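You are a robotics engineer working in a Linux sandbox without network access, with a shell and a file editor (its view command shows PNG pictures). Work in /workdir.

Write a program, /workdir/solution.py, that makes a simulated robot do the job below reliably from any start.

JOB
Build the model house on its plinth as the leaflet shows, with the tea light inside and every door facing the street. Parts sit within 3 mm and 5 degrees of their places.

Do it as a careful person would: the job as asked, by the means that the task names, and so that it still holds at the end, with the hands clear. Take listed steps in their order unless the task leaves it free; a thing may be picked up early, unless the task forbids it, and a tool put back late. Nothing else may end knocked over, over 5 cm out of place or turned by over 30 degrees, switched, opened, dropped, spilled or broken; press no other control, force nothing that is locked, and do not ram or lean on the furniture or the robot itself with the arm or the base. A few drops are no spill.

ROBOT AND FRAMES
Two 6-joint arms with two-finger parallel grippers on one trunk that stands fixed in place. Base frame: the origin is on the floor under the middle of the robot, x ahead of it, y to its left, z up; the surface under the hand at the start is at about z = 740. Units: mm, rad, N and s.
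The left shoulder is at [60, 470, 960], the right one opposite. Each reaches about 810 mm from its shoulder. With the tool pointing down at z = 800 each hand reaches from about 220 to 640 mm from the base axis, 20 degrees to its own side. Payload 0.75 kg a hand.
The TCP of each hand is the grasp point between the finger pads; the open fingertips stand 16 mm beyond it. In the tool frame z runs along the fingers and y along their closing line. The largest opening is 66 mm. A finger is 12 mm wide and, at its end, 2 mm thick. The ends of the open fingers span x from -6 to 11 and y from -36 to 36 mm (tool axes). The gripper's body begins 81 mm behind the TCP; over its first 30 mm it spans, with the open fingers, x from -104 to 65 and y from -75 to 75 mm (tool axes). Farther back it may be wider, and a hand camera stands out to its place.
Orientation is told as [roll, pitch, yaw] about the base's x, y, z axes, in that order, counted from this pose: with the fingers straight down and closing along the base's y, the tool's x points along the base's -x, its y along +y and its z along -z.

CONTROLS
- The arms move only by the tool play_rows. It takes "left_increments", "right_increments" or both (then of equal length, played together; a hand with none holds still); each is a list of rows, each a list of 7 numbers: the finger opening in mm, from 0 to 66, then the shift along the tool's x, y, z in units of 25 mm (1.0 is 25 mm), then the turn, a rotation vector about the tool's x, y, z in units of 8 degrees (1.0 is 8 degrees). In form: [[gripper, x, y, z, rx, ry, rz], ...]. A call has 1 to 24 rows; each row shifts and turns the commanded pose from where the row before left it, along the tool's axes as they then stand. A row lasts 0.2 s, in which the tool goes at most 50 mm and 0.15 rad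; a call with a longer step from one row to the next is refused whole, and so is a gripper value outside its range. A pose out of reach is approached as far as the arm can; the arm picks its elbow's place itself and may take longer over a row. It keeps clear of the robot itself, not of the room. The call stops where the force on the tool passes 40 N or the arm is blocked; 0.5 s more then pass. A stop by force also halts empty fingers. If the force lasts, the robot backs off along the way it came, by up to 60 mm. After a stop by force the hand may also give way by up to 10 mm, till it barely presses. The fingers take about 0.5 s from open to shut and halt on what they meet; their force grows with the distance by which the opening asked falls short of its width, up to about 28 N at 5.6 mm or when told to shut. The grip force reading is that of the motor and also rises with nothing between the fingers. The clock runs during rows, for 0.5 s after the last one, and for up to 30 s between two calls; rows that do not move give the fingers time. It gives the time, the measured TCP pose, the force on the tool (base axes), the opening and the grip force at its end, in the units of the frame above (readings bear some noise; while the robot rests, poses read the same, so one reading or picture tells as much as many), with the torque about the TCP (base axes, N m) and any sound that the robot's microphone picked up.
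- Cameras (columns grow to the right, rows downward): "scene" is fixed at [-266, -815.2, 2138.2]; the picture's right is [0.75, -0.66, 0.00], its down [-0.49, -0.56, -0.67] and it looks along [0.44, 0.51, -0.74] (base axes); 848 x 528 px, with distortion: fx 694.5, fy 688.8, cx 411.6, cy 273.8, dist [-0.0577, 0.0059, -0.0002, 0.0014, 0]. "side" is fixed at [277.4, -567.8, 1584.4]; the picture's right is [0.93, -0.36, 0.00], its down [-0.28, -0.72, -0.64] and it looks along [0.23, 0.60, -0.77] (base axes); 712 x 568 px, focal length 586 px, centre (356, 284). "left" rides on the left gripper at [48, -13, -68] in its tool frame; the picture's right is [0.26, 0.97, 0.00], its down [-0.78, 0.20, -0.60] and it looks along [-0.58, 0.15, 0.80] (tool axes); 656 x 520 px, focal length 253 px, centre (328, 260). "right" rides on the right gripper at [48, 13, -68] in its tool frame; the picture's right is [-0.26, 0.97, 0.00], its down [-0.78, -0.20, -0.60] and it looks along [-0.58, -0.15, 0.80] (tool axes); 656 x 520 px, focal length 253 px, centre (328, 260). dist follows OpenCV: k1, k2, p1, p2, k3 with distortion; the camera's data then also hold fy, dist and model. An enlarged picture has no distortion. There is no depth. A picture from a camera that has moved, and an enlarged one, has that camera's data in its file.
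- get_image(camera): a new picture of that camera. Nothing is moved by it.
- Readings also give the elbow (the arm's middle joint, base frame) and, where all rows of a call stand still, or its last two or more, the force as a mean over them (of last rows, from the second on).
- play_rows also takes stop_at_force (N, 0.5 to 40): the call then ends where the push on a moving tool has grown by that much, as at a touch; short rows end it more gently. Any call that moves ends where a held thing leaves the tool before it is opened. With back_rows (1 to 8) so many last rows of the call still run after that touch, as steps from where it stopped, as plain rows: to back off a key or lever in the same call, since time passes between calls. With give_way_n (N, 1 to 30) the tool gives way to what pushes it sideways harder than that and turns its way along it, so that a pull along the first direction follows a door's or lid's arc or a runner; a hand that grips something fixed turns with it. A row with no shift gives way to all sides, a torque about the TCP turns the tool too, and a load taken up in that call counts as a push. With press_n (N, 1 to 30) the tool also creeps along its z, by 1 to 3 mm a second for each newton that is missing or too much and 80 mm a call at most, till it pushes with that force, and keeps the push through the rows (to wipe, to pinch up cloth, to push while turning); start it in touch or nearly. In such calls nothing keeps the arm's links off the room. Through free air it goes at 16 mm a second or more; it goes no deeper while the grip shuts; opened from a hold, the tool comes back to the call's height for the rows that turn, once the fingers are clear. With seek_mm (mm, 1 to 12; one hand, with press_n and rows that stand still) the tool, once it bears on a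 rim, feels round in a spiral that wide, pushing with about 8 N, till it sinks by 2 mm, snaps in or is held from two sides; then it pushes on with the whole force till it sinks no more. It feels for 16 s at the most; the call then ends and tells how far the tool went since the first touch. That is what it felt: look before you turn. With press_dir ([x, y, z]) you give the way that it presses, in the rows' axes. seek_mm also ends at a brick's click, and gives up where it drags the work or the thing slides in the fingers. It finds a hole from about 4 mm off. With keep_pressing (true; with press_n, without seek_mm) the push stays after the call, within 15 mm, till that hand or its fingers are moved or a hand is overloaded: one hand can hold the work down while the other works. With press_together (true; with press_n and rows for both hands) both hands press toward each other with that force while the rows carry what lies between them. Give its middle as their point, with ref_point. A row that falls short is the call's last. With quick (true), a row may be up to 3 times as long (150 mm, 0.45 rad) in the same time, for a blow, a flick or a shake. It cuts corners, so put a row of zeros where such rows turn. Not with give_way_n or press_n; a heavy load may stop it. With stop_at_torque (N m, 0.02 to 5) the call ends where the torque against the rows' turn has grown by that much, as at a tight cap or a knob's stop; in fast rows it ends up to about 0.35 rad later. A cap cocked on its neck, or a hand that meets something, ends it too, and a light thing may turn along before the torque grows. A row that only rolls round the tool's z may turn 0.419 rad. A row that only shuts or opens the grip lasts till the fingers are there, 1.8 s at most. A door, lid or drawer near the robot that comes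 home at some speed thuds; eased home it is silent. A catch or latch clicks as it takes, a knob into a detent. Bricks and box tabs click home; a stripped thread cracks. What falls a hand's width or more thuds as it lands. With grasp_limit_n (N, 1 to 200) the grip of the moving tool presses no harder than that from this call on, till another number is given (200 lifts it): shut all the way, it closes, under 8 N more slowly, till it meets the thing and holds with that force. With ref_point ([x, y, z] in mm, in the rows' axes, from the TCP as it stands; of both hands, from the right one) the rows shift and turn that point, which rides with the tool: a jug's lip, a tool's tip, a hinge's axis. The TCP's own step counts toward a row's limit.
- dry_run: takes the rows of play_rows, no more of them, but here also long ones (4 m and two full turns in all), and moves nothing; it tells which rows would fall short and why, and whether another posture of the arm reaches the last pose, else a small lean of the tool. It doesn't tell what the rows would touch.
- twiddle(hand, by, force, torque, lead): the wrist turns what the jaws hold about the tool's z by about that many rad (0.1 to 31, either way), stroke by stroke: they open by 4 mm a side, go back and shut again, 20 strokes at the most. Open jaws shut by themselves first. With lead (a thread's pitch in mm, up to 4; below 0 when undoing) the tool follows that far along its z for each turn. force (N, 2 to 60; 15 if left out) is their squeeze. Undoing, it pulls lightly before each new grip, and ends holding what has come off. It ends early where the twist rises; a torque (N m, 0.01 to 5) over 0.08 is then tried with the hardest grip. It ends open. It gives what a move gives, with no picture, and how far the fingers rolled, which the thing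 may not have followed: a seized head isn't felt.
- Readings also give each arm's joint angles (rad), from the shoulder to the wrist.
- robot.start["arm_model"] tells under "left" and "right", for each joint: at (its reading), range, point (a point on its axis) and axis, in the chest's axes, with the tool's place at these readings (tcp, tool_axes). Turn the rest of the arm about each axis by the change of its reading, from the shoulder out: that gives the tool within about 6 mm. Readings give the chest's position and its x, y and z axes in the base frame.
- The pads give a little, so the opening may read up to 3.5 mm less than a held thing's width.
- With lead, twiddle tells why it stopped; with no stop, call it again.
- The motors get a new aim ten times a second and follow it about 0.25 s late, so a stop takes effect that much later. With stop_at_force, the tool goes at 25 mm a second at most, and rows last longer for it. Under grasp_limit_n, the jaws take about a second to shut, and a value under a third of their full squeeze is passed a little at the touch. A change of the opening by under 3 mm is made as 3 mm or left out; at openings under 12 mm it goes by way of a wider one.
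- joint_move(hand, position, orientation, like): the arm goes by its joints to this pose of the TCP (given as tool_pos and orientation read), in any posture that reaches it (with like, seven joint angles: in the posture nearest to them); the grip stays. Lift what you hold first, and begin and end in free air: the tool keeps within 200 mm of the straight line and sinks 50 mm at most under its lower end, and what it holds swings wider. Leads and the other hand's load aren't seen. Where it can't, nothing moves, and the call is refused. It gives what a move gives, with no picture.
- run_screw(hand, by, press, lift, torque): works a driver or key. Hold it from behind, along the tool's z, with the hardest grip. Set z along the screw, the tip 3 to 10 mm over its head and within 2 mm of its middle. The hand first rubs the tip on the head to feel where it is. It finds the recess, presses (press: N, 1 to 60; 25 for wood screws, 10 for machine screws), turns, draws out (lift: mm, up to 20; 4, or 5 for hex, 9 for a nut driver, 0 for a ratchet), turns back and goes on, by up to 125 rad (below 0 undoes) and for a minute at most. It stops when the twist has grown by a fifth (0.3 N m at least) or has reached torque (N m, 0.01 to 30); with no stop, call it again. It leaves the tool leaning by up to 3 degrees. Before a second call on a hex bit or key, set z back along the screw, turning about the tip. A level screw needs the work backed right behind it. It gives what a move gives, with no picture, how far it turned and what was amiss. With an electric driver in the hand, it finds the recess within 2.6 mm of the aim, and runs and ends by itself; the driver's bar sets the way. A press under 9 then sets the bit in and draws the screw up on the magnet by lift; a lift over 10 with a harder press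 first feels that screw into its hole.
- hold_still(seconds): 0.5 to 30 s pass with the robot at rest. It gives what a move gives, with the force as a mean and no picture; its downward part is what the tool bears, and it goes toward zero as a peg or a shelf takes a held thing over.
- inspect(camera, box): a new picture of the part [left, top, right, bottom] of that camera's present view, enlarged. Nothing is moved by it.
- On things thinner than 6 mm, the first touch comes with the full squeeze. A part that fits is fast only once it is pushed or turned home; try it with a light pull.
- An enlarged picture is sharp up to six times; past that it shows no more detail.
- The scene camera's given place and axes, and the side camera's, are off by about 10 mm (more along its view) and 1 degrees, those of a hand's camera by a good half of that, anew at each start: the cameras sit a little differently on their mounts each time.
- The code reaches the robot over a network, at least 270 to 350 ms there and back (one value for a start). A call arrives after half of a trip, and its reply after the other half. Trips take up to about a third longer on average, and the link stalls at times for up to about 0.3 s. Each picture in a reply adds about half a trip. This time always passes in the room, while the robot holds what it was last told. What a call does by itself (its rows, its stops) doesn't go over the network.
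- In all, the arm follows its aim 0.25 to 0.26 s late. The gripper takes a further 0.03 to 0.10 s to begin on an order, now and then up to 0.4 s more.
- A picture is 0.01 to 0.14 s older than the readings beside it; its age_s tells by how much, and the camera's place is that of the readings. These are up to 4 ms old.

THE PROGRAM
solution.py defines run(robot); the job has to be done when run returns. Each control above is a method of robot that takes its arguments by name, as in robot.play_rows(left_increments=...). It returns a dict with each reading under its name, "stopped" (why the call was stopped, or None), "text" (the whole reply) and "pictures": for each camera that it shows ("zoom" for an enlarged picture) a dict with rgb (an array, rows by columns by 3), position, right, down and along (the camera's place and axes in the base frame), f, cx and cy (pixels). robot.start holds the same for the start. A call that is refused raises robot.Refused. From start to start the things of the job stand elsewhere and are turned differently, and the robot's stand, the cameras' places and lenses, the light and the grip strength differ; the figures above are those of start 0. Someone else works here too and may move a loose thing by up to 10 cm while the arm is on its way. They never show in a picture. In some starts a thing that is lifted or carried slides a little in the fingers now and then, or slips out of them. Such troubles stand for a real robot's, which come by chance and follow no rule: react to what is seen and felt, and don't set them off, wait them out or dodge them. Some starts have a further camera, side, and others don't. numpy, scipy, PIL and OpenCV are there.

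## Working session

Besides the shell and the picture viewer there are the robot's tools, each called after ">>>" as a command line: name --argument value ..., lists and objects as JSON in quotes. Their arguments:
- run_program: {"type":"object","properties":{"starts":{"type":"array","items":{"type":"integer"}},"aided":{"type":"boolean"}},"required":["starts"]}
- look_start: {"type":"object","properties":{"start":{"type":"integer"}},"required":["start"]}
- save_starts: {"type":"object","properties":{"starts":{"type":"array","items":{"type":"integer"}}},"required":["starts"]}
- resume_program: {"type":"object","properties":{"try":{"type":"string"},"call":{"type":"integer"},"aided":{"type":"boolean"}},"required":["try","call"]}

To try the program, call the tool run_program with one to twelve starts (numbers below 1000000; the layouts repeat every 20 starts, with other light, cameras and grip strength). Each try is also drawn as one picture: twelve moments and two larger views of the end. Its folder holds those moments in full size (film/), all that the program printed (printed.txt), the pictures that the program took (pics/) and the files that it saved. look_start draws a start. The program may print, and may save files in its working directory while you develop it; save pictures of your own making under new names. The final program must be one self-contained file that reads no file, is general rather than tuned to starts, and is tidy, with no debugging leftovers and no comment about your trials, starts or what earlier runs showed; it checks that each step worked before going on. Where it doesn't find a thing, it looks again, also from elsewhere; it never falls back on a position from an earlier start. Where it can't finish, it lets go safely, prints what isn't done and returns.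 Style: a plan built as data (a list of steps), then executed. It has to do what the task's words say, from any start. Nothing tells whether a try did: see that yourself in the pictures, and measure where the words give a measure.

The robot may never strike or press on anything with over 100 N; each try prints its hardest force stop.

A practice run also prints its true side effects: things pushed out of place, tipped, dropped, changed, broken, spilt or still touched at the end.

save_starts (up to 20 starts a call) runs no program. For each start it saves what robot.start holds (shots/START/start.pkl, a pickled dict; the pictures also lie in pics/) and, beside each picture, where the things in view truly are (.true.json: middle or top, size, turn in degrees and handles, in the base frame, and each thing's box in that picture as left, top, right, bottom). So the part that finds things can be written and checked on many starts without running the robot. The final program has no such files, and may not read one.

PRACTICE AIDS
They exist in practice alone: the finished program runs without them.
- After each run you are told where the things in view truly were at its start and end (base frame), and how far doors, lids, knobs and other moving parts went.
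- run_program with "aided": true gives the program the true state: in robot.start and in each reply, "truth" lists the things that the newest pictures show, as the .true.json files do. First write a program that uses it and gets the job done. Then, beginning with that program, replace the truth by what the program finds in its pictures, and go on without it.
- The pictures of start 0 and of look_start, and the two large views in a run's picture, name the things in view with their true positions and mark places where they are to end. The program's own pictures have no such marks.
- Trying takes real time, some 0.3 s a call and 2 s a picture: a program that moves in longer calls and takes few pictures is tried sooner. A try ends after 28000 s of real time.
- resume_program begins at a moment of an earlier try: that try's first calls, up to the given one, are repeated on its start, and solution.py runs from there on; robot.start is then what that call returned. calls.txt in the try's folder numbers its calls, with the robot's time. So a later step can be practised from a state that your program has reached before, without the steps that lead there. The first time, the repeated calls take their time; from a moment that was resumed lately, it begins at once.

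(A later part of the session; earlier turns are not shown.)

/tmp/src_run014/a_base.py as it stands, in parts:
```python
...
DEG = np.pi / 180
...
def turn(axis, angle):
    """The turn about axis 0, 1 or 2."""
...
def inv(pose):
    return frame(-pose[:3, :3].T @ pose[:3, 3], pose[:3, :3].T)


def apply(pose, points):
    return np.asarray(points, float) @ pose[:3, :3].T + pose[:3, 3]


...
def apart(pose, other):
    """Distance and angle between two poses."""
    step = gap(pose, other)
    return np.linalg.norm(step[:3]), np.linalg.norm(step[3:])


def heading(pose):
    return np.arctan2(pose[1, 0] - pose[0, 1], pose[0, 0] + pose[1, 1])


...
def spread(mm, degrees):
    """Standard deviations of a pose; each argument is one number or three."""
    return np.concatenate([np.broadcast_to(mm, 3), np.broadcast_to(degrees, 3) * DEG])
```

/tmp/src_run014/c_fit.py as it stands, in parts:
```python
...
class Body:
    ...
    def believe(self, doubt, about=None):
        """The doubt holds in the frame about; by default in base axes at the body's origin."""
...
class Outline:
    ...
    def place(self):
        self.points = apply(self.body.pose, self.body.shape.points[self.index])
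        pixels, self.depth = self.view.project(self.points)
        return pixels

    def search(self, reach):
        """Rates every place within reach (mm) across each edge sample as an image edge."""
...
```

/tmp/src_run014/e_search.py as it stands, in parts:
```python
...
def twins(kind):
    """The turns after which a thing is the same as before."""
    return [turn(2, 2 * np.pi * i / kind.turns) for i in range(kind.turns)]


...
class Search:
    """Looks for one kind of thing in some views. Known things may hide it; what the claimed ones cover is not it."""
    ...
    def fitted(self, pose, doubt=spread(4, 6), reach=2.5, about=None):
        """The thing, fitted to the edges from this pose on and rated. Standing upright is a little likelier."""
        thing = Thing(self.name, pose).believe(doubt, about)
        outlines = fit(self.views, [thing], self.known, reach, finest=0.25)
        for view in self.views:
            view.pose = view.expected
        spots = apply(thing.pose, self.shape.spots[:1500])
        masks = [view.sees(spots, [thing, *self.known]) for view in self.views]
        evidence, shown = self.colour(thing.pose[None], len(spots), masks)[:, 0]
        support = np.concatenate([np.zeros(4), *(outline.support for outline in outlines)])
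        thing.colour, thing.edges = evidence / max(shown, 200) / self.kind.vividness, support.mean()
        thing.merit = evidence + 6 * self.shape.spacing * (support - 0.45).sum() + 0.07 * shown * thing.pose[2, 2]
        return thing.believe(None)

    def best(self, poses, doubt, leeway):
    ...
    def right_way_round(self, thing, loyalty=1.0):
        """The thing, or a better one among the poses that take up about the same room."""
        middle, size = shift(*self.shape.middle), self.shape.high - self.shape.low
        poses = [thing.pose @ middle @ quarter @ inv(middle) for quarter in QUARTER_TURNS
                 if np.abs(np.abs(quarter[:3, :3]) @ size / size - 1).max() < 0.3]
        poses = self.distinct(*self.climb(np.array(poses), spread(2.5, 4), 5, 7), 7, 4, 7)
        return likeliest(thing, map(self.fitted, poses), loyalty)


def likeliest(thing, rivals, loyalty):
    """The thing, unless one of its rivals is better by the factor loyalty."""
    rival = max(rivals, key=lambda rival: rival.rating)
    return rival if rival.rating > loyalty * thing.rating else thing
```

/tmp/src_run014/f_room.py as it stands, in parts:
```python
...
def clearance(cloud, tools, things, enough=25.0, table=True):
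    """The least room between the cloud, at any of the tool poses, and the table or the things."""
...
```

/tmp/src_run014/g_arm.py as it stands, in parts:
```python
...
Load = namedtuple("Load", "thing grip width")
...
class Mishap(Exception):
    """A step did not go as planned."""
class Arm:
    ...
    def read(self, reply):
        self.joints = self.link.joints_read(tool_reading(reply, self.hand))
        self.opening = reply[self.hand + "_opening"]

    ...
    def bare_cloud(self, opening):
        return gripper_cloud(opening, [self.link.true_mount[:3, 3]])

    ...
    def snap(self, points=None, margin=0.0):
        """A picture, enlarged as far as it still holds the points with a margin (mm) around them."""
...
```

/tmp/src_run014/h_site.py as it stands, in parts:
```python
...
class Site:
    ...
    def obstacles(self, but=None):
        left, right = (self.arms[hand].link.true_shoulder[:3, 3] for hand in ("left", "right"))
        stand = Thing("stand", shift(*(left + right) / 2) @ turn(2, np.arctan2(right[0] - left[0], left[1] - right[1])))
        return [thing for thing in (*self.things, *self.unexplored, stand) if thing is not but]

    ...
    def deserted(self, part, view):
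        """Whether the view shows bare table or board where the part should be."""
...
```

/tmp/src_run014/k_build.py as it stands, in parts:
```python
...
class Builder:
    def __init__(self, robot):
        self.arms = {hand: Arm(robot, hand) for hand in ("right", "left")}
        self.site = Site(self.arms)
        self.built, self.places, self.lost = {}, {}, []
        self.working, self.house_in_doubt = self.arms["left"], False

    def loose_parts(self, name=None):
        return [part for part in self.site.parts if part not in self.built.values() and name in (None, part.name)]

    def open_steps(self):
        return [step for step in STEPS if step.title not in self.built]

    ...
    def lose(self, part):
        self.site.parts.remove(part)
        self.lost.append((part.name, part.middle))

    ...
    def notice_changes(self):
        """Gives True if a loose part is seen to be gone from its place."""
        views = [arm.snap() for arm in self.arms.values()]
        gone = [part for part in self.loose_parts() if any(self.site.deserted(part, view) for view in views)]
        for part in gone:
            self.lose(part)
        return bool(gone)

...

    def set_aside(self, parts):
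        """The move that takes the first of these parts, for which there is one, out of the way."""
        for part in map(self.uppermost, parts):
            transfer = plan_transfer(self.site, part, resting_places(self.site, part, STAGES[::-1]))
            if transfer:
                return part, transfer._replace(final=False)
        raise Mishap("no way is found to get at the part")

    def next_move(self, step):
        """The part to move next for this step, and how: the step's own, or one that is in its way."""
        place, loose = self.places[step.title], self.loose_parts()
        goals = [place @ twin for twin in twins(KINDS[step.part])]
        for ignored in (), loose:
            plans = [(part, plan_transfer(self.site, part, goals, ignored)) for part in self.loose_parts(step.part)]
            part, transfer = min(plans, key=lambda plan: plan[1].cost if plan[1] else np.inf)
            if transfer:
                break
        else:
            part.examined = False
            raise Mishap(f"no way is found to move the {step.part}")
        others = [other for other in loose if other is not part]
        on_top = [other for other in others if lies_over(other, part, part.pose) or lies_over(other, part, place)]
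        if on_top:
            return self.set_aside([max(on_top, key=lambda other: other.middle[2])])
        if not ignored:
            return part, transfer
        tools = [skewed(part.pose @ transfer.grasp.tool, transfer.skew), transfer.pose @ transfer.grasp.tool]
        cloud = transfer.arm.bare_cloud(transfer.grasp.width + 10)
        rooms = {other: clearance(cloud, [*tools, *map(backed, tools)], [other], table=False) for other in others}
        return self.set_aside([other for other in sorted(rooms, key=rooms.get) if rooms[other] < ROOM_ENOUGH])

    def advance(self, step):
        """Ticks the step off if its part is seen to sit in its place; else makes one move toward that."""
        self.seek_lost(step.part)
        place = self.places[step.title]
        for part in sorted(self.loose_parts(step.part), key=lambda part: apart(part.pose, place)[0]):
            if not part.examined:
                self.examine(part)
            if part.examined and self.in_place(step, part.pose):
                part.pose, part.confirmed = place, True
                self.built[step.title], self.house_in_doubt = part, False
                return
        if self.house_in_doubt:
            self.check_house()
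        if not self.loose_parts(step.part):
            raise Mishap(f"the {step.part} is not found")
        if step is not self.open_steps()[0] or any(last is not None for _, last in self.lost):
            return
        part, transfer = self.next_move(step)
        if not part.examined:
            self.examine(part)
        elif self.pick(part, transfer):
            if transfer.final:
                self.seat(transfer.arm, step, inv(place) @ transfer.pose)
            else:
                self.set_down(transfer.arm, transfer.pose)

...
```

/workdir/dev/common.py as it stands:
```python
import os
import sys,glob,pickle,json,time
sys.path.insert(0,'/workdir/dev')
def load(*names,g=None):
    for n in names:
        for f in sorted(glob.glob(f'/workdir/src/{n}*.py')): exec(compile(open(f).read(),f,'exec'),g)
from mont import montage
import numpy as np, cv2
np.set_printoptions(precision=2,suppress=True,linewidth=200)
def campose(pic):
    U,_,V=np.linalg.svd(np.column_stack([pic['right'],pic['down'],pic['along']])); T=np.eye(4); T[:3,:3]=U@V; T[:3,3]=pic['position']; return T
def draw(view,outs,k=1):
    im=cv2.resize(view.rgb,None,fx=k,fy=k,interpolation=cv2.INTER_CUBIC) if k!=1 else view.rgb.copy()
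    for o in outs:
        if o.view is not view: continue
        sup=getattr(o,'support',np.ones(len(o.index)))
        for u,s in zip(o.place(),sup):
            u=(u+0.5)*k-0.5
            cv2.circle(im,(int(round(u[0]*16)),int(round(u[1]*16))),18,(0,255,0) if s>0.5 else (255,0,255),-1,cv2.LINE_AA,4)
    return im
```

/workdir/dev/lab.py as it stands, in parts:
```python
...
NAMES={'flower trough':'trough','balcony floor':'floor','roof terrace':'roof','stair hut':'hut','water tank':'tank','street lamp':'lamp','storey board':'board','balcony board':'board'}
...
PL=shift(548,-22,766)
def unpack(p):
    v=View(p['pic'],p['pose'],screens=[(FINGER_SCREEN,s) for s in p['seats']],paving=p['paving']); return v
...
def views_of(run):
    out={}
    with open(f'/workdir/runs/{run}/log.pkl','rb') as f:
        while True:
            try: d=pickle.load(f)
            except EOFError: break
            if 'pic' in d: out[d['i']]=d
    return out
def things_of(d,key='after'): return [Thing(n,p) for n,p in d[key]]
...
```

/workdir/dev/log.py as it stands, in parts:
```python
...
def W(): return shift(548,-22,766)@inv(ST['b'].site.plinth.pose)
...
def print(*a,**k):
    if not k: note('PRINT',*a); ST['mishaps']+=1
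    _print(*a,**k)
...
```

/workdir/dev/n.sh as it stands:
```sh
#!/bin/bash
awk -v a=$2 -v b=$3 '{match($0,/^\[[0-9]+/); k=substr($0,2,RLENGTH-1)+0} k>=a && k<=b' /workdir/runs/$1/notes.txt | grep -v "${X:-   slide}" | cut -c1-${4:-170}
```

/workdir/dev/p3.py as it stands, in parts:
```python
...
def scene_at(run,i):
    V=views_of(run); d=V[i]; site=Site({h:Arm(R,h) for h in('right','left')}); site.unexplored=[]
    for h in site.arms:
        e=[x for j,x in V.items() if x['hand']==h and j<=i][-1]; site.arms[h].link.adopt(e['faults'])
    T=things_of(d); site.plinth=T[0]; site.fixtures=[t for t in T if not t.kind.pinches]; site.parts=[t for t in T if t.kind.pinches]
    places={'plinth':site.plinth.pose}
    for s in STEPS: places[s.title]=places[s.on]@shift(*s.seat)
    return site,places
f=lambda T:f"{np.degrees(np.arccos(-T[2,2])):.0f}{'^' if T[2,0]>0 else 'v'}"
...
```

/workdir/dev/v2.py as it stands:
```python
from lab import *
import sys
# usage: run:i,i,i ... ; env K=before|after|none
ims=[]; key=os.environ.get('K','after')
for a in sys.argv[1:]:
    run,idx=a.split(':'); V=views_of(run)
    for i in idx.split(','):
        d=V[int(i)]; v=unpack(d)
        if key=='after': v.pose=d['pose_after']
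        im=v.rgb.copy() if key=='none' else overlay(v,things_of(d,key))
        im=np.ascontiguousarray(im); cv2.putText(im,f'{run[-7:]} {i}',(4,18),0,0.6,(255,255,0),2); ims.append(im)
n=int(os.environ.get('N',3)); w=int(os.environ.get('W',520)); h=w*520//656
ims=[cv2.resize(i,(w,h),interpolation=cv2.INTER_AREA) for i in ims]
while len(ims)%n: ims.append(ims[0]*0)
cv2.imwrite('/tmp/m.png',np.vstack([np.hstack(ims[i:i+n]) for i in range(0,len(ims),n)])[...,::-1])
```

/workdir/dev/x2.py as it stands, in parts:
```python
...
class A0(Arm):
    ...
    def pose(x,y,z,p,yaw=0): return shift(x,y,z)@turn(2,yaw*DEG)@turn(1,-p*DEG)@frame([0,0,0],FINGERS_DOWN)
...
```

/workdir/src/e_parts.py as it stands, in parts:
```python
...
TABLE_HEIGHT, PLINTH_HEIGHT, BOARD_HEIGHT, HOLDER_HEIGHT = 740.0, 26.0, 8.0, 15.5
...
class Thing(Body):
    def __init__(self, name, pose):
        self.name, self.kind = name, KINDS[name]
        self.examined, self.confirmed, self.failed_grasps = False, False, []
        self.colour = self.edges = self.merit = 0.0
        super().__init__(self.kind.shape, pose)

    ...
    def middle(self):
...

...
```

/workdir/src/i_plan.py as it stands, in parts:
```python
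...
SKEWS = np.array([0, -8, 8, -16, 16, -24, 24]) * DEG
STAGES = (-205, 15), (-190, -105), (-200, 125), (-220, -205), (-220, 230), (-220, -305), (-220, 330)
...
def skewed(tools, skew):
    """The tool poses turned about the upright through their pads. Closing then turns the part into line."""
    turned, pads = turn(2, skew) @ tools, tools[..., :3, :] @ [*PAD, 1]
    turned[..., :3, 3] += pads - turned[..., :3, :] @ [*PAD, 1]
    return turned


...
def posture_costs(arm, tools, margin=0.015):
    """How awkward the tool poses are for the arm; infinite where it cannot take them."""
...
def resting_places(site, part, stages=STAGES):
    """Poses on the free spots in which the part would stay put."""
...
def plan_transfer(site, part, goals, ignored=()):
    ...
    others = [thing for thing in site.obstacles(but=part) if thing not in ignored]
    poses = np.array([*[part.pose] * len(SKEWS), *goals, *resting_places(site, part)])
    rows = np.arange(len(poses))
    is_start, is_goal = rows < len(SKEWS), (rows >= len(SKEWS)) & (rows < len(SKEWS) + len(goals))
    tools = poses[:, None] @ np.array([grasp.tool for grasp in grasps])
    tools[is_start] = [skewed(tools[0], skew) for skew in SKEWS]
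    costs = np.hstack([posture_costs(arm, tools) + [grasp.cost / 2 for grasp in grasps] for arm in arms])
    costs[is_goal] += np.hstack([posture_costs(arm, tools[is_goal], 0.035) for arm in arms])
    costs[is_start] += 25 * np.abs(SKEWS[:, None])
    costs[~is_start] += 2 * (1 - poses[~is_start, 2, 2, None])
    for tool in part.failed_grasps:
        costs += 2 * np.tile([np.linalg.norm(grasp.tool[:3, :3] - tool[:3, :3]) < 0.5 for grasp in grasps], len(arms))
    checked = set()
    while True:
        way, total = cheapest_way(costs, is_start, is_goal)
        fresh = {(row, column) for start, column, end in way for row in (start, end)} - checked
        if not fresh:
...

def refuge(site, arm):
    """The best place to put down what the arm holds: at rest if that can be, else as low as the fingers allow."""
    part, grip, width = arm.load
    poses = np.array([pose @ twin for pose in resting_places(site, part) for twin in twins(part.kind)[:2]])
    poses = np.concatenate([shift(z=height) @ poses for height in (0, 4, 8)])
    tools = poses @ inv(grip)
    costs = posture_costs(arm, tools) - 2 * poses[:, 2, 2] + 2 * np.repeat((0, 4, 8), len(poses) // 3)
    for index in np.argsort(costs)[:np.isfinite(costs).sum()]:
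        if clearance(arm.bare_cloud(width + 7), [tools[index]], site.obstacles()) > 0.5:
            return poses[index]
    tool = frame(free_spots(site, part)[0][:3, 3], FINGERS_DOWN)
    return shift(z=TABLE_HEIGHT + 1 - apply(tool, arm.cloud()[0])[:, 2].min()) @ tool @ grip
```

```bash
cd /workdir && python3 - <<'EOF'
def sub(f,a,b):
    s=open('src/'+f).read(); assert s.count(a)==1,(f,a,s.count(a)); open('src/'+f,'w').write(s.replace(a,b))
sub('e_search.py','''        return likeliest(thing, map(self.fitted, poses), loyalty)

''','''        thing = likeliest(thing, map(self.fitted, poses), loyalty)
        if self.kind.turns > 1:
            return thing
        about_face = self.fitted(thing.pose @ middle @ turn(2, np.pi) @ inv(middle))
        return max(thing, about_face, key=lambda thing: thing.detail)

''')
sub('e_search.py','''        return thing.believe(None)
''','''        thing.detail = evidence / 300 + (support - 0.55).sum()
        return thing.believe(None)
''')
sub('e_search.py','''        """The thing, or a better one among the poses that take up about the same room."""''','''        """The thing, or a better one among the poses that take up about the same room.

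        Front and back differ only in a few printed edges, so between these two the detail decides.
        """''')
sub('e_parts.py','self.colour = self.edges = self.merit = 0.0','self.colour = self.edges = self.merit = self.detail = 0.0')
EOF
grep -n "PLAN roof" runs/014_start12/notes.txt runs/014_start1/notes.txt; n=$(grep "PLAN roof" runs/014_start12/notes.txt | head -1 | sed -E 's/^\[([0-9]+).*/\1/'); X=zzz dev/n.sh 014_start12 $n $((n+62)) 190
```

```text
runs/014_start12/notes.txt:302:[508 1368s] PLAN roof : roof [ 500.6 -346.1  757.5] y178 t0 right w54 at [24.   0.  11.5] 50v 50v skew -8 cost 26 FINAL
runs/014_start1/notes.txt:257:[476 1371s] PLAN roof : roof [ 513.9 -349.9  757.6] y-180 t0 right w54 at [24.   0.  11.5] 50v 50v skew -8 cost 25 FINAL
[508 1368s]  view128 roof 1.04/0.84 moved [ 0.5  0.8 -0.7] [ 0.3 -0.2 -0.1]
[508 1368s] PLAN roof : roof [ 500.6 -346.1  757.5] y178 t0 right w54 at [24.   0.  11.5] 50v 50v skew -8 cost 26 FINAL
[513 1381s]  view131 roof 1.02/0.83 moved [ 0.9 -0.4  0.2] [-0.4  0.   0.1]
[515 1386s]    slide [  7.6  -5.  -15.8] miss [-0.8  0.5 -0.8] [-0.2  0.2  0.2] F [-3.8, -1.4, 5.3] lag [13.7 -3.6 11.2 -5.4 -0.1 25. ]
[516 1388s]    slide [ 0.8 -0.5 -2.2] miss [-0.3  0.1 -0.1] [-0.1  0.   0. ] F [0.4, 1.3, 3.8] lag [13.9 -4.1  2.9 -4.6  0.6 24.6]
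[517 1390s]   fingers 0 -> 55.4
[519 1392s]  view132 hand roof 0.21/0.79 slid [-1.7 -1.1  0.9] [ 0.7  3.1 -1.1]
[522 1398s]  view133 hand roof 0.80/0.77 slid [-1.1  0.1  2.5] [ 0.9 -0.1 -0.3]
[522 1398s]   support [0. 0. 0.] [0. 0. 0.] reckoned [-0.1  0.  -0.3] [0.  0.  0.4]
[523 1401s]    slide [-0.4  1.8  0.5] miss [-0.4 -1.2 -0.6] [-0.2 -0.1  0.1] F [9.2, 13.8, -2.3] lag [ 7.  16.7 15.9 -4.7  3.  11.6]
[524 1403s]    slide [ 0.4  1.2 -3.4] miss [0.8 0.4 0.2] [ 0.2 -0.3  0. ] F [-6.9, -11.3, 0.5] lag [  2.4 -11.   26.7 -11.1  -1.3  19.6]
[525 1405s]    slide [-0.8 -0.4  0. ] miss [ 1.4 -0.2  1.9] [ 0.3 -0.4 -0.3] F [0.2, 0.3, -2.1] lag [  2.6   4.3  21.8 -14.7   3.4  25.3]
[526 1406s]    slide [-1.4  0.2 -1.1] miss [0.6 0.8 0.6] [ 0.5 -0.1 -0.3] F [4.6, 6.1, -1.1] lag [ 2.8  4.3 14.6 -9.1  2.2 26.6]
[527 1408s]    slide [-0.6 -0.8 -0.6] miss [-0.   0.4  0. ] [ 0.4  0.1 -0.1] F [9.3, 12.7, -3.0] lag [ 2.3 18.1 11.5 -6.3  0.4 25.1]
[528 1410s]    slide [ 0.  -0.4 -5. ] miss [-0.9 -0.   0.8] [-0.2  0.   0.2] F [-8.1, -10.1, 3.6] lag [  3.9 -14.9  15.5  -7.4   1.6  16.9]
[529 1411s]    slide [ 0.9  0.  -5. ] miss [0.2 2.2 5.3] [ 0.5 -0.4  0.3] F [-0.2, 1.4, 3.8] lag [  8.  -17.5  18.1 -10.7  -3.7  22.9]
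[530 1413s]    slide [-0.2 -2.2 -8. ] miss [1.5 2.2 7.3] [ 0.1 -0.9  0.7] F [-3.3, -3.9, 5.2] lag [  7.8 -18.2  10.8 -21.7  -5.   18.7]
[531 1415s]    slide [-1.5 -2.2 -7.3] miss [1.7 2.3 7.3] [ 0.2 -0.7  0.7] F [-5.1, -6.7, 5.3] lag [  6.7 -17.9  14.8 -15.7  -4.7  14.4]
[531 1415s]   pressed [1.7 2.3 6. ]
[535 1420s]  view134 hand roof 0.90/0.80 slid [-0.   0.6 -1.6] [-1.2  3.3  1.6]
[535 1420s]   support [0. 0. 0.] [0. 0. 0.] reckoned [ 0.3  0.2 -0.3] [-0.   0.   0.3]
[536 1423s]    slide [ 3.4 -0.5 -5.6] miss [-0.4 -1.4  0.2] [-0.1  0.4 -0.1] F [2.1, 0.9, 2.9] lag [ -3.8 -15.6  16.7   1.1  -0.5  13.1]
[537 1424s]    slide [ 0.4  1.4 -4.2] miss [-0.7  0.6  0.5] [-0.3 -0.2  0.2] F [0.7, -0.6, 3.4] lag [ -1.1 -14.8  16.7  -5.    0.7  12.3]
[538 1426s]    slide [ 0.7 -0.6  0. ] miss [ 0.3 -0.3  1. ] [-0.3 -0.3 -0.1] F [-5.1, -6.9, -1.6] lag [ 7.9  1.3 17.8 -7.9  5.5 12.5]
[539 1428s]    slide [-0.3  0.3 -5. ] miss [1.5 1.  0.4] [ 0.1 -0.3 -0. ] F [0.5, 2.9, 3.9] lag [  6.8  -9.6   9.4 -10.6   1.1  17.1]
[540 1430s]    slide [-1.5 -1.  -5. ] miss [1.9 1.5 4.9] [ 0.5 -0.7  0. ] F [5.2, 7.6, 2.7] lag [  2.7  -0.8  10.7 -14.7  -0.8  21.5]
[541 1431s]    slide [-1.9 -1.5 -8. ] miss [2.5 2.2 7.7] [ 0.8 -0.8 -0. ] F [-3.1, -5.0, 3.8] lag [  2.3 -18.    6.2 -14.2  -0.5  21.6]
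[541 1431s]   pressed [2.5 2.2 6. ]
[545 1436s]  view135 hand roof 0.87/0.80 slid [-0.1  0.2 -0.7] [-1.4  0.4  0.7]
[545 1436s]   support [0. 0. 0.] [0. 0. 0.] reckoned [ 0.4  0.5 -0.2] [-0.   0.   0.3]
[546 1439s]    slide [ 4.1 -0.1 -4.8] miss [ 0.   0.1 -0.3] [ 0.5  0.1 -0. ] F [-8.2, -11.7, -0.2] lag [  5.8 -14.8  33.9  -4.6  -5.2  26.9]
[547 1441s]    slide [-0.  -0.1 -3.7] miss [ 0.1  0.1 -1.2] [-0.1  0.1 -0. ] F [-4.7, -7.0, 0.9] lag [ -2.6 -10.   20.6  -2.8  -0.   19.6]
[548 1442s]    slide [-0.1 -0.1 -5. ] miss [1.1 1.9 3.1] [ 0.1 -0.2  0.3] F [0.8, 0.7, 4.1] lag [  2.1 -10.5   8.1  -3.4  -1.2  13. ]
[549 1444s]    slide [-1.1 -1.9 -5. ] miss [0.9 1.4 5.1] [-0.1 -0.4  0.2] F [5.5, 9.1, 1.3] lag [ 2.8  2.7  7.4 -4.5  3.6  9.4]
[550 1446s]    slide [-0.9 -1.4 -8. ] miss [1.8 2.5 8. ] [ 0.4 -0.9  0.4] F [0.6, 2.4, 5.8] lag [  7.2 -17.1  11.4 -15.   -4.1  20.4]
[550 1446s]   pressed [1.8 2.5 6.4]
[554 1451s]  view136 hand roof 0.83/0.81 slid [ 0.2  0.2 -0.4] [-0.8  0.3 -0.2]
[554 1451s]   support [0. 0. 0.] [0. 0. 0.] reckoned [ 1.1  0.7 -0.3] [0.  0.  0.3]
[555 1454s]    slide [-0.7  0.7 -5.8] miss [-1.5  2.3  2.9] [ 0.1 -0.1  0.5] F [-4.6, -7.7, 2.1] lag [ -0.6 -15.8  29.4  -3.5  -5.7  15.6]
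[556 1455s]    slide [ 1.5 -2.3 -6.9] miss [-0.8 -0.3  0. ] [0.  0.1 0.1] F [-1.0, -1.7, 1.6] lag [  6.9 -16.   22.7  -4.1  -5.3  20.4]
[557 1457s]    slide [0.8 0.3 0. ] miss [ 0.2 -0.3 -0.4] [-0.1 -0.  -0.2] F [-7.2, -11.1, 0.6] lag [  2.2 -11.1  27.8  -5.   -0.3  20.6]
[558 1459s]    slide [-0.2  0.3 -5. ] miss [0.7 0.7 2.8] [-0.2 -0.2  0.1] F [1.2, 2.9, 4.4] lag [  2.3 -11.6   8.8  -4.7   1.8  10.6]
[559 1460s]    slide [-0.7 -0.7 -5. ] miss [0.5 0.8 5.2] [-0.2 -0.3  0. ] F [3.1, 4.1, 1.9] lag [ 3.3  2.4  6.5 -4.2  5.7  8.7]
[560 1462s]    slide [-0.5 -0.8 -8. ] miss [2.1 2.  8. ] [ 0.1 -1.1  0.4] F [-0.6, 0.5, 6.3] lag [  7.7 -17.3  13.  -23.2  -4.9  23.1]
[560 1462s]   pressed [2.1 2.  7.1]
[564 1467s]  view137 hand roof 0.92/0.81 slid [-0.4 -0.1 -0.2] [-0.9  0.1  0.1]
[564 1467s]   support [0. 0. 0.] [0. 0. 0.] reckoned [ 1.3  0.8 -0.3] [ 0.  -0.   0.1]
[565 1470s]    slide [ 2.9  1.  -8.4] miss [ 0.7 -0.8  1.4] [ 0.1 -0.1 -0.1] F [-8.2, -12.5, -0.3] lag [  5.9 -14.7  32.  -11.6  -4.   27.4]
[566 1472s]    slide [-0.7  0.8 -5.4] miss [-1.3  0.7  0.3] [-0.4  0.1  0.2] F [-0.5, -1.3, 3.5] lag [  0.1 -13.2  16.3  -7.    0.5  16.4]
[567 1473s]    slide [ 1.3 -0.7  0. ] miss [-1.7 -0.5 -1.2] [-0.6  0.3  0. ] F [-4.3, -6.2, -1.0] lag [ 9.7  1.6 17.  -2.9  5.6 10.9]
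[568 1475s]    slide [1.7 0.5 0. ] miss [-0.6  0.6  0.5] [-0.2  0.2  0.1] F [2.2, 4.1, -0.5] lag [ 9.1  3.4 11.2 -0.4  4.8  8.2]
[569 1476s]    slide [ 0.6 -0.6 -5. ] miss [1.3 1.  3. ] [ 0.2 -0.2  0.4] F [1.6, 4.4, 6.1] lag [  6.4 -17.5  15.7  -6.2  -6.   12. ]
[570 1478s]    slide [-1.3 -1.  -5. ] miss [1.5 0.9 5.2] [ 0.1 -0.4  0.3] F [-6.8, -9.4, 3.0] lag [ -1.6 -18.   20.3  -9.   -1.1  10.3]
```

```bash
cd /workdir && cat > dev/h7.py <<'EOF'
from lab import *
for a in sys.argv[1:]:
  run,idx=a.split(':'); V=views_of(run)
  for i in map(int,idx.split(',')):
    d=V[i]; W=PL@inv(d['before'][0][1]); n,p=d['after'][-1]; me=Thing(n,W@p); mid=me.shape.middle.copy()
    if n=='floor': mid[2]=11.75
    c=apply(me.pose,mid); t=min([t for t in d['truth'] if NAMES.get(t['name'],t['name'])==n],key=lambda t:np.linalg.norm(t['centre']-c))
    sup=[(t['name'][:5],t['centre'],t['yaw']) for t in d['truth'] if t['name'] in('pink storey',)]
    print(run[4:],i,n,'est',c.round(1),f'yaw {heading(me.pose)/DEG-90:.1f} tilt {np.degrees(np.arccos(me.pose[2,2])):.1f}',me.pose[:2,2].round(3),'true',t['centre'],t['yaw'],t.get('tilt'),sup)
EOF
python3 dev/h7.py 014_start12:133,134,135,136,137,138,139,140; grep "hand roof" runs/014_start1/notes.txt | cut -c1-120; N=3 python3 dev/v2.py 014_start12:133,136,139
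```

```text
start12 133 roof est [570.5 -23.5 930.5] yaw 89.4 tilt 1.8 [0.01 0.03] true [567.0, -18.0, 933.0] -82.0 3 [('pink ', [569.0, -22.0, 891.0], -90.0)]
start12 134 roof est [567.6 -21.6 936.5] yaw -270.0 tilt 3.8 [ 0.06 -0.03] true [565.0, -17.0, 937.0] -83.0 4 [('pink ', [570.0, -22.0, 891.0], -90.0)]
start12 135 roof est [567.9 -21.9 935.8] yaw -269.6 tilt 1.6 [ 0.01 -0.03] true [566.0, -18.0, 936.0] -83.0 2 [('pink ', [570.0, -22.0, 891.0], -90.0)]
start12 136 roof est [570.  -22.4 936.8] yaw -269.4 tilt 0.1 [ 0. -0.] true [569.0, -19.0, 936.0] -84.0 1 [('pink ', [571.0, -21.0, 891.0], -90.0)]
start12 137 roof est [568.7 -21.4 939.4] yaw -269.4 tilt 0.9 [-0.01 -0.01] true [568.0, -19.0, 938.0] -85.0 1 [('pink ', [571.0, -21.0, 891.0], -90.0)]
start12 138 roof est [568.7 -20.8 936.8] yaw -269.2 tilt 0.5 [-0.   -0.01] true [568.0, -19.0, 936.0] -86.0 1 [('pink ', [571.0, -21.0, 891.0], -90.0)]
start12 139 roof est [569.  -21.8 939.5] yaw -269.5 tilt 0.8 [-0.01 -0.01] true [569.0, -20.0, 938.0] -88.0 1 [('pink ', [571.0, -21.0, 891.0], -90.0)]
start12 140 roof est [568.7 -22.7 937.1] yaw -269.9 tilt 0.3 [-0.01  0.  ] true [569.0, -22.0, 936.0] -89.0 0 [('pink ', [571.0, -21.0, 891.0], -90.0)]
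[487 1396s]  view136 hand roof 0.19/0.79 slid [-2.7 -0.   0.6] [-0.8  0.4 -1.6]
[490 1402s]  view137 hand roof 0.59/0.73 slid [ 0.5  0.1 -0.3] [ 0.   1.7 -0.7]
[499 1417s]  view138 hand roof 0.91/0.80 slid [-0.   0.2 -0.5] [-0.6  2.4  1. ]
[511 1437s]  view139 hand roof 0.83/0.82 slid [-0.1 -0.5  1.1] [-0.9  1.5 -0.1]
[520 1452s]  view140 hand roof 0.82/0.83 slid [ 0.1  0.1 -0.2] [-0.6 -0.  -0.2]
[529 1466s]  view141 hand roof 0.92/0.82 slid [-0.3  0.1 -2. ] [-1.6 -0.9  1. ]
[541 1486s]  view142 hand roof 0.85/0.82 slid [0.3 0.2 1.2] [ 0.3  2.2 -0.6]
```

View /tmp/m.png

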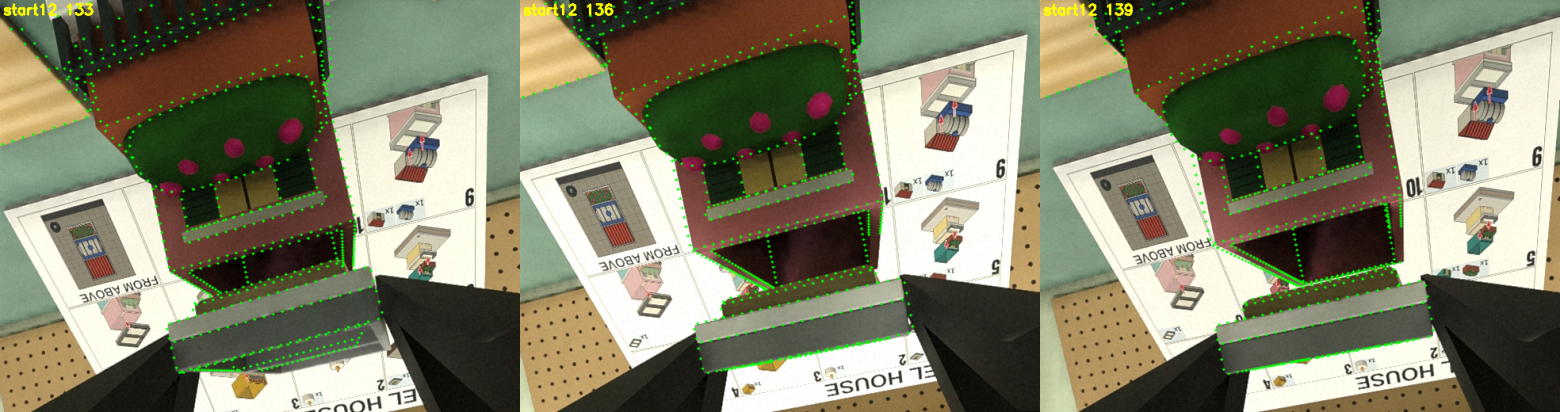

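```bash
cd /workdir && cat > dev/h8.py <<'EOF'
from lab import *
import re
for run in sorted(glob.glob('runs/013*')+glob.glob('runs/014*')):
    V=None; L=open(run+'/notes.txt').read().split('\n')
    for k,l in enumerate(L):
        m=re.search(r'PLAN (.*) : ([a-z ]+) \[.* (left|right) (w[\d.]+) at \[.*\] (\S+ \S+) skew (-?\d+) cost (\d+) (FINAL)?',l)
        if not m or (m[6]=='0' and m[2]!='roof'): continue
        V=V or views_of(run[5:]); out=[]; fing=''
        for x in L[k+1:]:
            if 'PLAN' in x: break
            g=re.search(r'fingers 0 -> (\S+)',x); fing=g[1] if g else fing
            h=re.search(r'view(\d+) hand',x)
            if h and len(out)<2:
                d=V[int(h[1])]; W=PL@inv(d['before'][0][1]); n,p=d['after'][-1]; me=Thing(n,W@p); t=[t for t in d['truth'] if NAMES.get(t['name'],t['name'])==n]
                if t: t=min(t,key=lambda t:np.linalg.norm(t['centre']-me.middle)); out.append(f"{(heading(me.pose)/DEG-90-t['yaw']+90)%180-90:.0f}(t{t.get('tilt',0)})")
        if out: print(run[5:],m[2],m[3][0],m[4],m[5],'skew',m[6],'cost',m[7],m[8] or '','open',fing,'yaw err',*out)
EOF
python3 dev/h8.py
```

```text
013_start0 roof r w54 50v 50v skew -8 cost 27 FINAL open 53.2 yaw err 1(t1) 1(t1)
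013_start10 roof r w54 50v 50v skew -8 cost 26 FINAL open 53.1 yaw err 0(t2) 0(t1)
013_start11 roof r w54 10v 10v skew 0 cost 28  open 53.2 yaw err -0(t1) 0(t0)
013_start11 roof r w54 50v 50v skew 0 cost 20 FINAL open 53.0 yaw err -1(t0)
013_start11 roof r w54 50v 50v skew 0 cost 24 FINAL open 53.0 yaw err -0(t1) -0(t0)
013_start13 floor r w54 30^ 30^ skew 8 cost 33  open 53.0 yaw err -0(t0) -0(t1)
013_start13 roof r w54 50v 50v skew 0 cost 23 FINAL open 53.2 yaw err 0(t1) -0(t0)
013_start3 roof r w54 10v 10v skew 0 cost 27  open 53.0 yaw err -1(t1) -0(t1)
013_start3 roof r w54 0v 0v skew 0 cost 27  open 53.0 yaw err -0(t0) -0(t0)
013_start3 roof r w54 50v 50v skew 0 cost 19 FINAL open 53.0 yaw err -0(t0) -1(t0)
013_start7 roof r w54 50v 50v skew 0 cost 22 FINAL open 53.0 yaw err -0(t1) 0(t1)
013_start8 roof r w54 50v 50v skew 0 cost 22 FINAL open 53.1 yaw err -0(t0) 0(t1)
014_start1 roof r w54 50v 50v skew -8 cost 25 FINAL open 55.3 yaw err -6(t0) -6(t0)
014_start12 roof r w54 50v 50v skew -8 cost 26 FINAL open 55.4 yaw err -8(t0) -9(t3)
014_start14 floor r w54 50v 50v skew 16 cost 54  open 53.2 yaw err 2(t1)
014_start14 trough l w46.4 10^ 80v skew -8 cost 24 FINAL open 46.2 yaw err -0(t90)
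014_start14 roof r w54 50v 50v skew -8 cost 27 FINAL open 55.1 yaw err -5(t1) -3(t1)
014_start2 roof r w54 50v 50v skew -8 cost 27 FINAL open 53.3 yaw err -3(t0) -0(t0)
014_start4 roof r w54 50v 50v skew -8 cost 26 FINAL open 53.3 yaw err -1(t0) -0(t0)
014_start5 tea light l w29.5 50v 50v skew -24 cost 50  open 32.5 yaw err -13(t90) -28(t99)
014_start5 floor r w54 40v 40v skew -8 cost 41  open 53.1 yaw err 0(t1) 1(t0)
014_start5 roof r w54 50v 50v skew -8 cost 26 FINAL open 53.8 yaw err -4(t0) -3(t0)
014_start9 roof r w54 50v 50v skew -8 cost 26 FINAL open 53.2 yaw err 1(t1) 2(t1)
```

```bash
cd /workdir && N=3 K=before python3 dev/v2.py 014_start1:35,36 014_start4:76,77 014_start14:88,89; dev/n.sh 014_start14 300 372 200
```

```text
[305 909s]  view83 trough 0.71/0.79 moved [-0.8  0.3 -0. ] [-0.4  0.  -0.2]
[305 909s]  IN PLACE lower trough [-1.2  0.7  0.2] [0.  0.1 0.3]
[305 909s] PLAN upper floor : floor [ 638.9 -161.8  759. ] y143 t0 right w54 at [-30.   0.  10.] 50v 50v skew 16 cost 54 [ 364.  -137.4  740. ]
[310 923s]  view86 floor 0.78/0.72 moved [ 0.3 -0.5  0.3] [-0.5  0.9  0.2]
[317 936s]   fingers 0 -> 53.2
[319 938s]  view87 hand floor 0.27/0.83 slid [ -2.9  -0.  -11.2] [ 0.2 13.8 -0.2]
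[319 938s] PRINT Mishap: the floor sits badly in the hand.
[328 956s]   pressed [-0.2  2.5  5.8]
[330 960s]   fingers 65.0 -> 65.1
[336 984s]  view89 floor NOT SEEN
[336 984s]  LOSE floor [334.8  -4.7 797.5] y-177 t64 view89
[336 984s] PRINT Mishap: the floor is not found.
[342 993s]   found floor [316.4  -3.3 751.2] y180 t1 0.77/0.58
[348 1028s]  view94 floor 0.81/0.76 moved [ 0.4  0.2 -0.3] [ 0.1 -0.   0.3]
[348 1028s] PLAN upper floor : floor [316.7  -3.1 750.9] y-180 t1 right w54 at [-6.  0. 10.] 1^ 0v skew 0 cost 28 [ 364.  -137.4  740. ]
[353 1041s]  view97 floor 0.81/0.74 moved [-0.2 -0.2 -0.4] [-0.1  0.  -0.1]
[357 1051s]   fingers 0 -> 52.9
[359 1053s]  view98 hand floor 0.76/0.75 slid [-0.3  0.3 -2.5] [-0.3 -0.  -0.3]
[362 1061s]  view99 hand floor 0.72/0.76 slid [ 0.  0. -0.] [-0.1  0.1  0.1]
[365 1066s]   pressed [0.2 0.7 0.8]
[367 1070s]   fingers 65.0 -> 64.8
[368 1072s] PLAN upper floor : floor [ 358.7 -125.9  751.8] y-60 t0 right w54 at [-30.   0.  10.] 50v 50v skew 0 cost 19 FINAL
```

View /tmp/m.png

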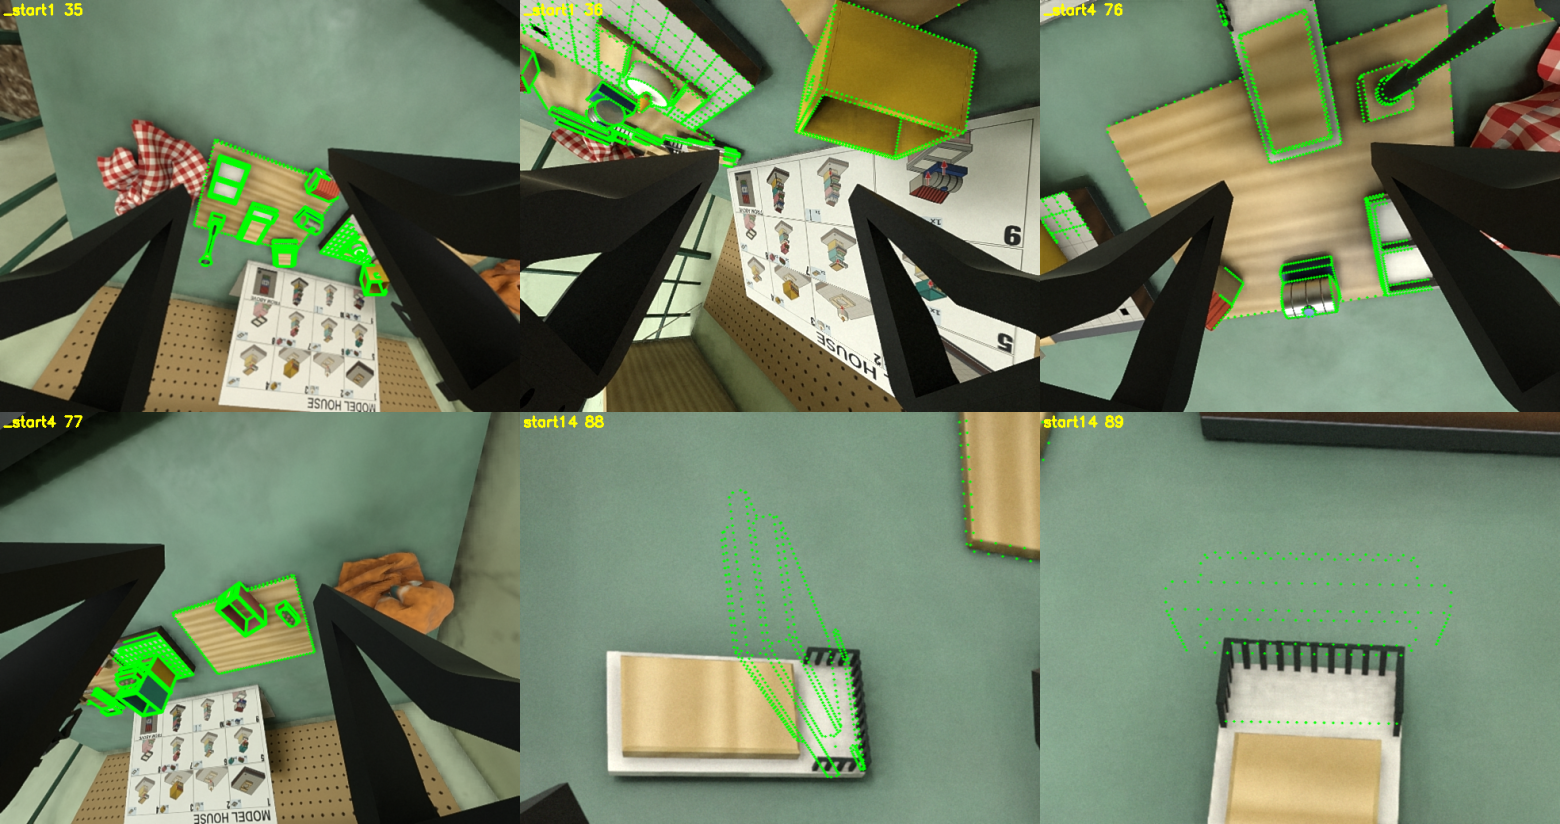

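```bash
cd /workdir && python3 - <<'EOF'
def sub(f,a,b):
    s=open('src/'+f).read(); assert s.count(a)==1,(f,a,s.count(a)); open('src/'+f,'w').write(s.replace(a,b))
s=open('src/i_plan.py').read(); a=s.index('def refuge')
s=s[:a]+'''def refuge(site, arm):
    """The best place to put down what the arm holds: at rest if that can be, else as nearly so as can be."""
    part, grip, width = arm.load
    angles = np.arange(-6, 7) * 15
    rests = np.array([pose @ twin for pose in resting_places(site, part) for twin in twins(part.kind)[:2]])
    tools = np.concatenate([rests @ inv(grip) @ turn(1, angle * DEG) for angle in angles])
    points, extra = cloud = arm.bare_cloud(width + 7)
    part_low = (tools[:, 2, :3] @ apply(grip, part.shape.corners).T).min(1)
    hand_low = (tools[:, 2, :3] @ points[::3].T - extra[::3]).min(1) - 2
    tools[:, 2, 3] = TABLE_HEIGHT - np.minimum(part_low, hand_low)
    costs = posture_costs(arm, tools) + np.maximum(part_low - hand_low, 0) * 2
    costs += np.add.outer(np.abs(angles) / 2, -2 * rests[:, 2, 2]).ravel()
    for tool in tools[np.argsort(costs)[:np.isfinite(costs).sum()]]:
        if clearance(cloud, [tool], site.obstacles(), table=False) > 0.5:
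            return tool @ grip
    raise Mishap(f"no place is found to put the {part.name} down")
'''
open('src/i_plan.py','w').write(s)
sub('i_plan.py','''through their pads. Closing then turns the part into line."""''','''through their pads. Closing mostly turns the part into line."""''')
sub('i_plan.py','costs[is_start] += 25 * np.abs(SKEWS[:, None])','costs[is_start] += 80 * np.abs(SKEWS[:, None])')
sub('k_build.py','''        if not ignored:
            return part, transfer
''','''        if not ignored:
            return self.set_aside([part], STAGES) if transfer.final and transfer.skew else (part, transfer)
''')
sub('k_build.py','def set_aside(self, parts):','def set_aside(self, parts, stages=STAGES[::-1]):')
sub('k_build.py','resting_places(self.site, part, STAGES[::-1])','resting_places(self.site, part, stages)')
sub('k_build.py','''        """The part to move next for this step, and how: the step's own, or one that is in its way."""''','''        """The part to move next for this step, and how: the step's own, or one that is in its way.

        A part that can only be grasped askew is put down once more before it is seated.
        """''')
sub('k_build.py','''        """Gives True if a loose part is seen to be gone from its place."""
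        views = [arm.snap() for arm in self.arms.values()]
        gone = [part for part in self.loose_parts() if any(self.site.deserted(part, view) for view in views)]
        for part in gone:
            self.lose(part)
''','''        """Gives True if a loose part seems gone from its place, unless it has been found there again before."""
        views = [arm.snap() for arm in self.arms.values()]
        gone = [part for part in self.loose_parts() if any(self.site.deserted(part, view) for view in views)
                and all(np.linalg.norm(part.middle - place) > 6 for place in self.alarms)]
        for part in gone:
            self.alarms.append(part.middle)
            self.lose(part)
''')
sub('k_build.py','self.built, self.places, self.lost = {}, {}, []','self.built, self.places, self.lost, self.alarms = {}, {}, [], []')
sub('k_build.py','''        if not self.loose_parts(step.part):
            raise Mishap(f"the {step.part} is not found")
        if step is not self.open_steps()[0] or any(last is not None for _, last in self.lost):
            return
''','''        if step is not self.open_steps()[0] or any(last is not None for _, last in self.lost):
            return
        if not self.loose_parts(step.part):
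            raise Mishap(f"the {step.part} is not found")
''')
EOF
cat > dev/p6.py <<'EOF'
from p3 import *
# refuge on logged held states
for run,ids in ('014_start14',None),('013_start3',(165,184)):
    V=views_of(run)
    for i in ids or [i for i in V if V[i]['held']][::3]+[87]:
        site,places=scene_at(run,i); d=V[i]; arm=site.arms[d['hand']]; part=site.parts.pop(); arm.joints=d['joints']
        w=d['seats'][0][:3,3]-d['seats'][1][:3,3]; arm.opening=np.linalg.norm(w); arm.load=Load(part,inv(arm.tool)@part.pose,arm.opening+1); t0=time.time()
        p=refuge(site,arm); print(i,part.name,f'tilt {np.degrees(np.arccos(np.clip(p[2,2],-1,1))):.0f} low {apply(p,part.shape.corners)[:,2].min()-740:.1f}',f(p@inv(arm.load.grip)),f'{time.time()-t0:.1f}s',end=' | ')
EOF
python3 dev/p6.py; echo; python3 - <<'EOF'
import sys; sys.path.insert(0,'dev')
from lab import *
D=pickle.load(open('/tmp/flip.pkl','rb')); bad=0; n=0
for run,i,name,err,e,d in D[::3]+[x for x in D if abs(x[3])>90]:
    vs=[unpack(x).believe(spread(0.6,0.1)) for x in (e,d)]; T=things_of(d); part=[t for t in T if t.name==name][0]
    good=part.pose@turn(2,np.pi*(abs(err)>90)); S=Search(name,vs,[t for t in T if t is not part])
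    r=S.right_way_round(S.fitted(good@turn(2,np.pi)),1.05); n+=1
    if apart(r.pose,good)[1]>0.1: print('BAD',run,i,name)
print(n,'checked')
EOF
```

```text
29 tea light tilt 0 low 0.0 39v 0.0s | 39 shop storey tilt 0 low 0.0 30v 0.0s | 45 shop storey tilt 0 low 0.0 50^ 0.0s | 64 teal storey tilt 0 low 0.0 10v 0.0s | 70 teal storey tilt 0 low 0.0 60v 0.0s | 87 floor tilt 30 low 0.0 34v 0.0s | 103 floor tilt 0 low 0.8 51v 0.0s | 113 pink storey tilt 0 low 0.0 60v 0.0s | 126 trough tilt 90 low -0.0 17^ 0.0s | 136 roof tilt 0 low 0.0 50v 0.0s | 149 hut tilt 0 low 0.0 59v 0.0s | 164 tank tilt 0 low 0.0 61v 0.0s | 174 lamp tilt 33 low 0.0 70v 0.0s | 87 floor tilt 30 low 0.0 34v 0.0s | 165 lamp tilt 75 low 0.0 37^ 0.0s | 184 lamp tilt 14 low 0.0 69v 0.0s | 
45 checked
```

```bash
cd /workdir && python3 - <<'EOF'
def sub(f,a,b):
    s=open('src/'+f).read(); assert s.count(a)==1,(f,a,s.count(a)); open('src/'+f,'w').write(s.replace(a,b))
sub('i_plan.py','''    rests = np.array([pose @ twin for pose in resting_places(site, part) for twin in twins(part.kind)[:2]])
''','''    spins = [turn(2, yaw * DEG) for yaw in range(0, 360, 30 if part.kind.looks_round else 180)]
    rests = np.array([pose @ spin for pose in resting_places(site, part) for spin in spins])
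''')
EOF
python3 dev/p6.py | tr '|' '\n' | grep -E "lamp|floor"; python3 dev/build.py log.py; cat dev/t2.py | head -40
```

```text
 87 floor tilt 30 low 0.0 34v 0.0s 
 103 floor tilt 0 low 0.8 51v 0.0s 
 174 lamp tilt 75 low 0.0 39^ 0.0s 
 87 floor tilt 30 low 0.0 34v 0.0s 
 165 lamp tilt 75 low 0.0 37^ 0.0s 
 184 lamp tilt 90 low 0.0 26^ 0.0s 
from common import *
exec(open('solution.py').read())
class R:
    start=pickle.load(open('shots/0/start.pkl','rb')); n=0
    def __init__(s): s.T={h:tool_reading(s.start,h) for h in('left','right')}
    def play_rows(s,**k):
        for key,rows in k.items():
            h=key.split('_')[0]
            for r in rows:
                assert np.linalg.norm(r[1:4])*25<=50 and np.linalg.norm(r[4:])*8*DEG<=.15,r
                s.T[h]=s.T[h]@nudged(np.eye(4),np.r_[np.array(r[1:4])*25,np.array(r[4:])*8*DEG]); s.n+=1
        return {h+'_tool_pos':s.T[h][:3,3],h+'_orientation':Rotation.from_matrix(s.T[h][:3,:3]@FINGERS_DOWN).as_euler('xyz'),h+'_opening':66,'stopped':None,'text':''}
    def get_image(s,camera): return s.start
    def inspect(s,camera,box): print(box); return {'pictures':{'zoom':s.start['pictures'][camera]}}
import os; os.chdir('/tmp'); r=R(); t=time.time(); run(r); print(r.n,time.time()-t)
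```

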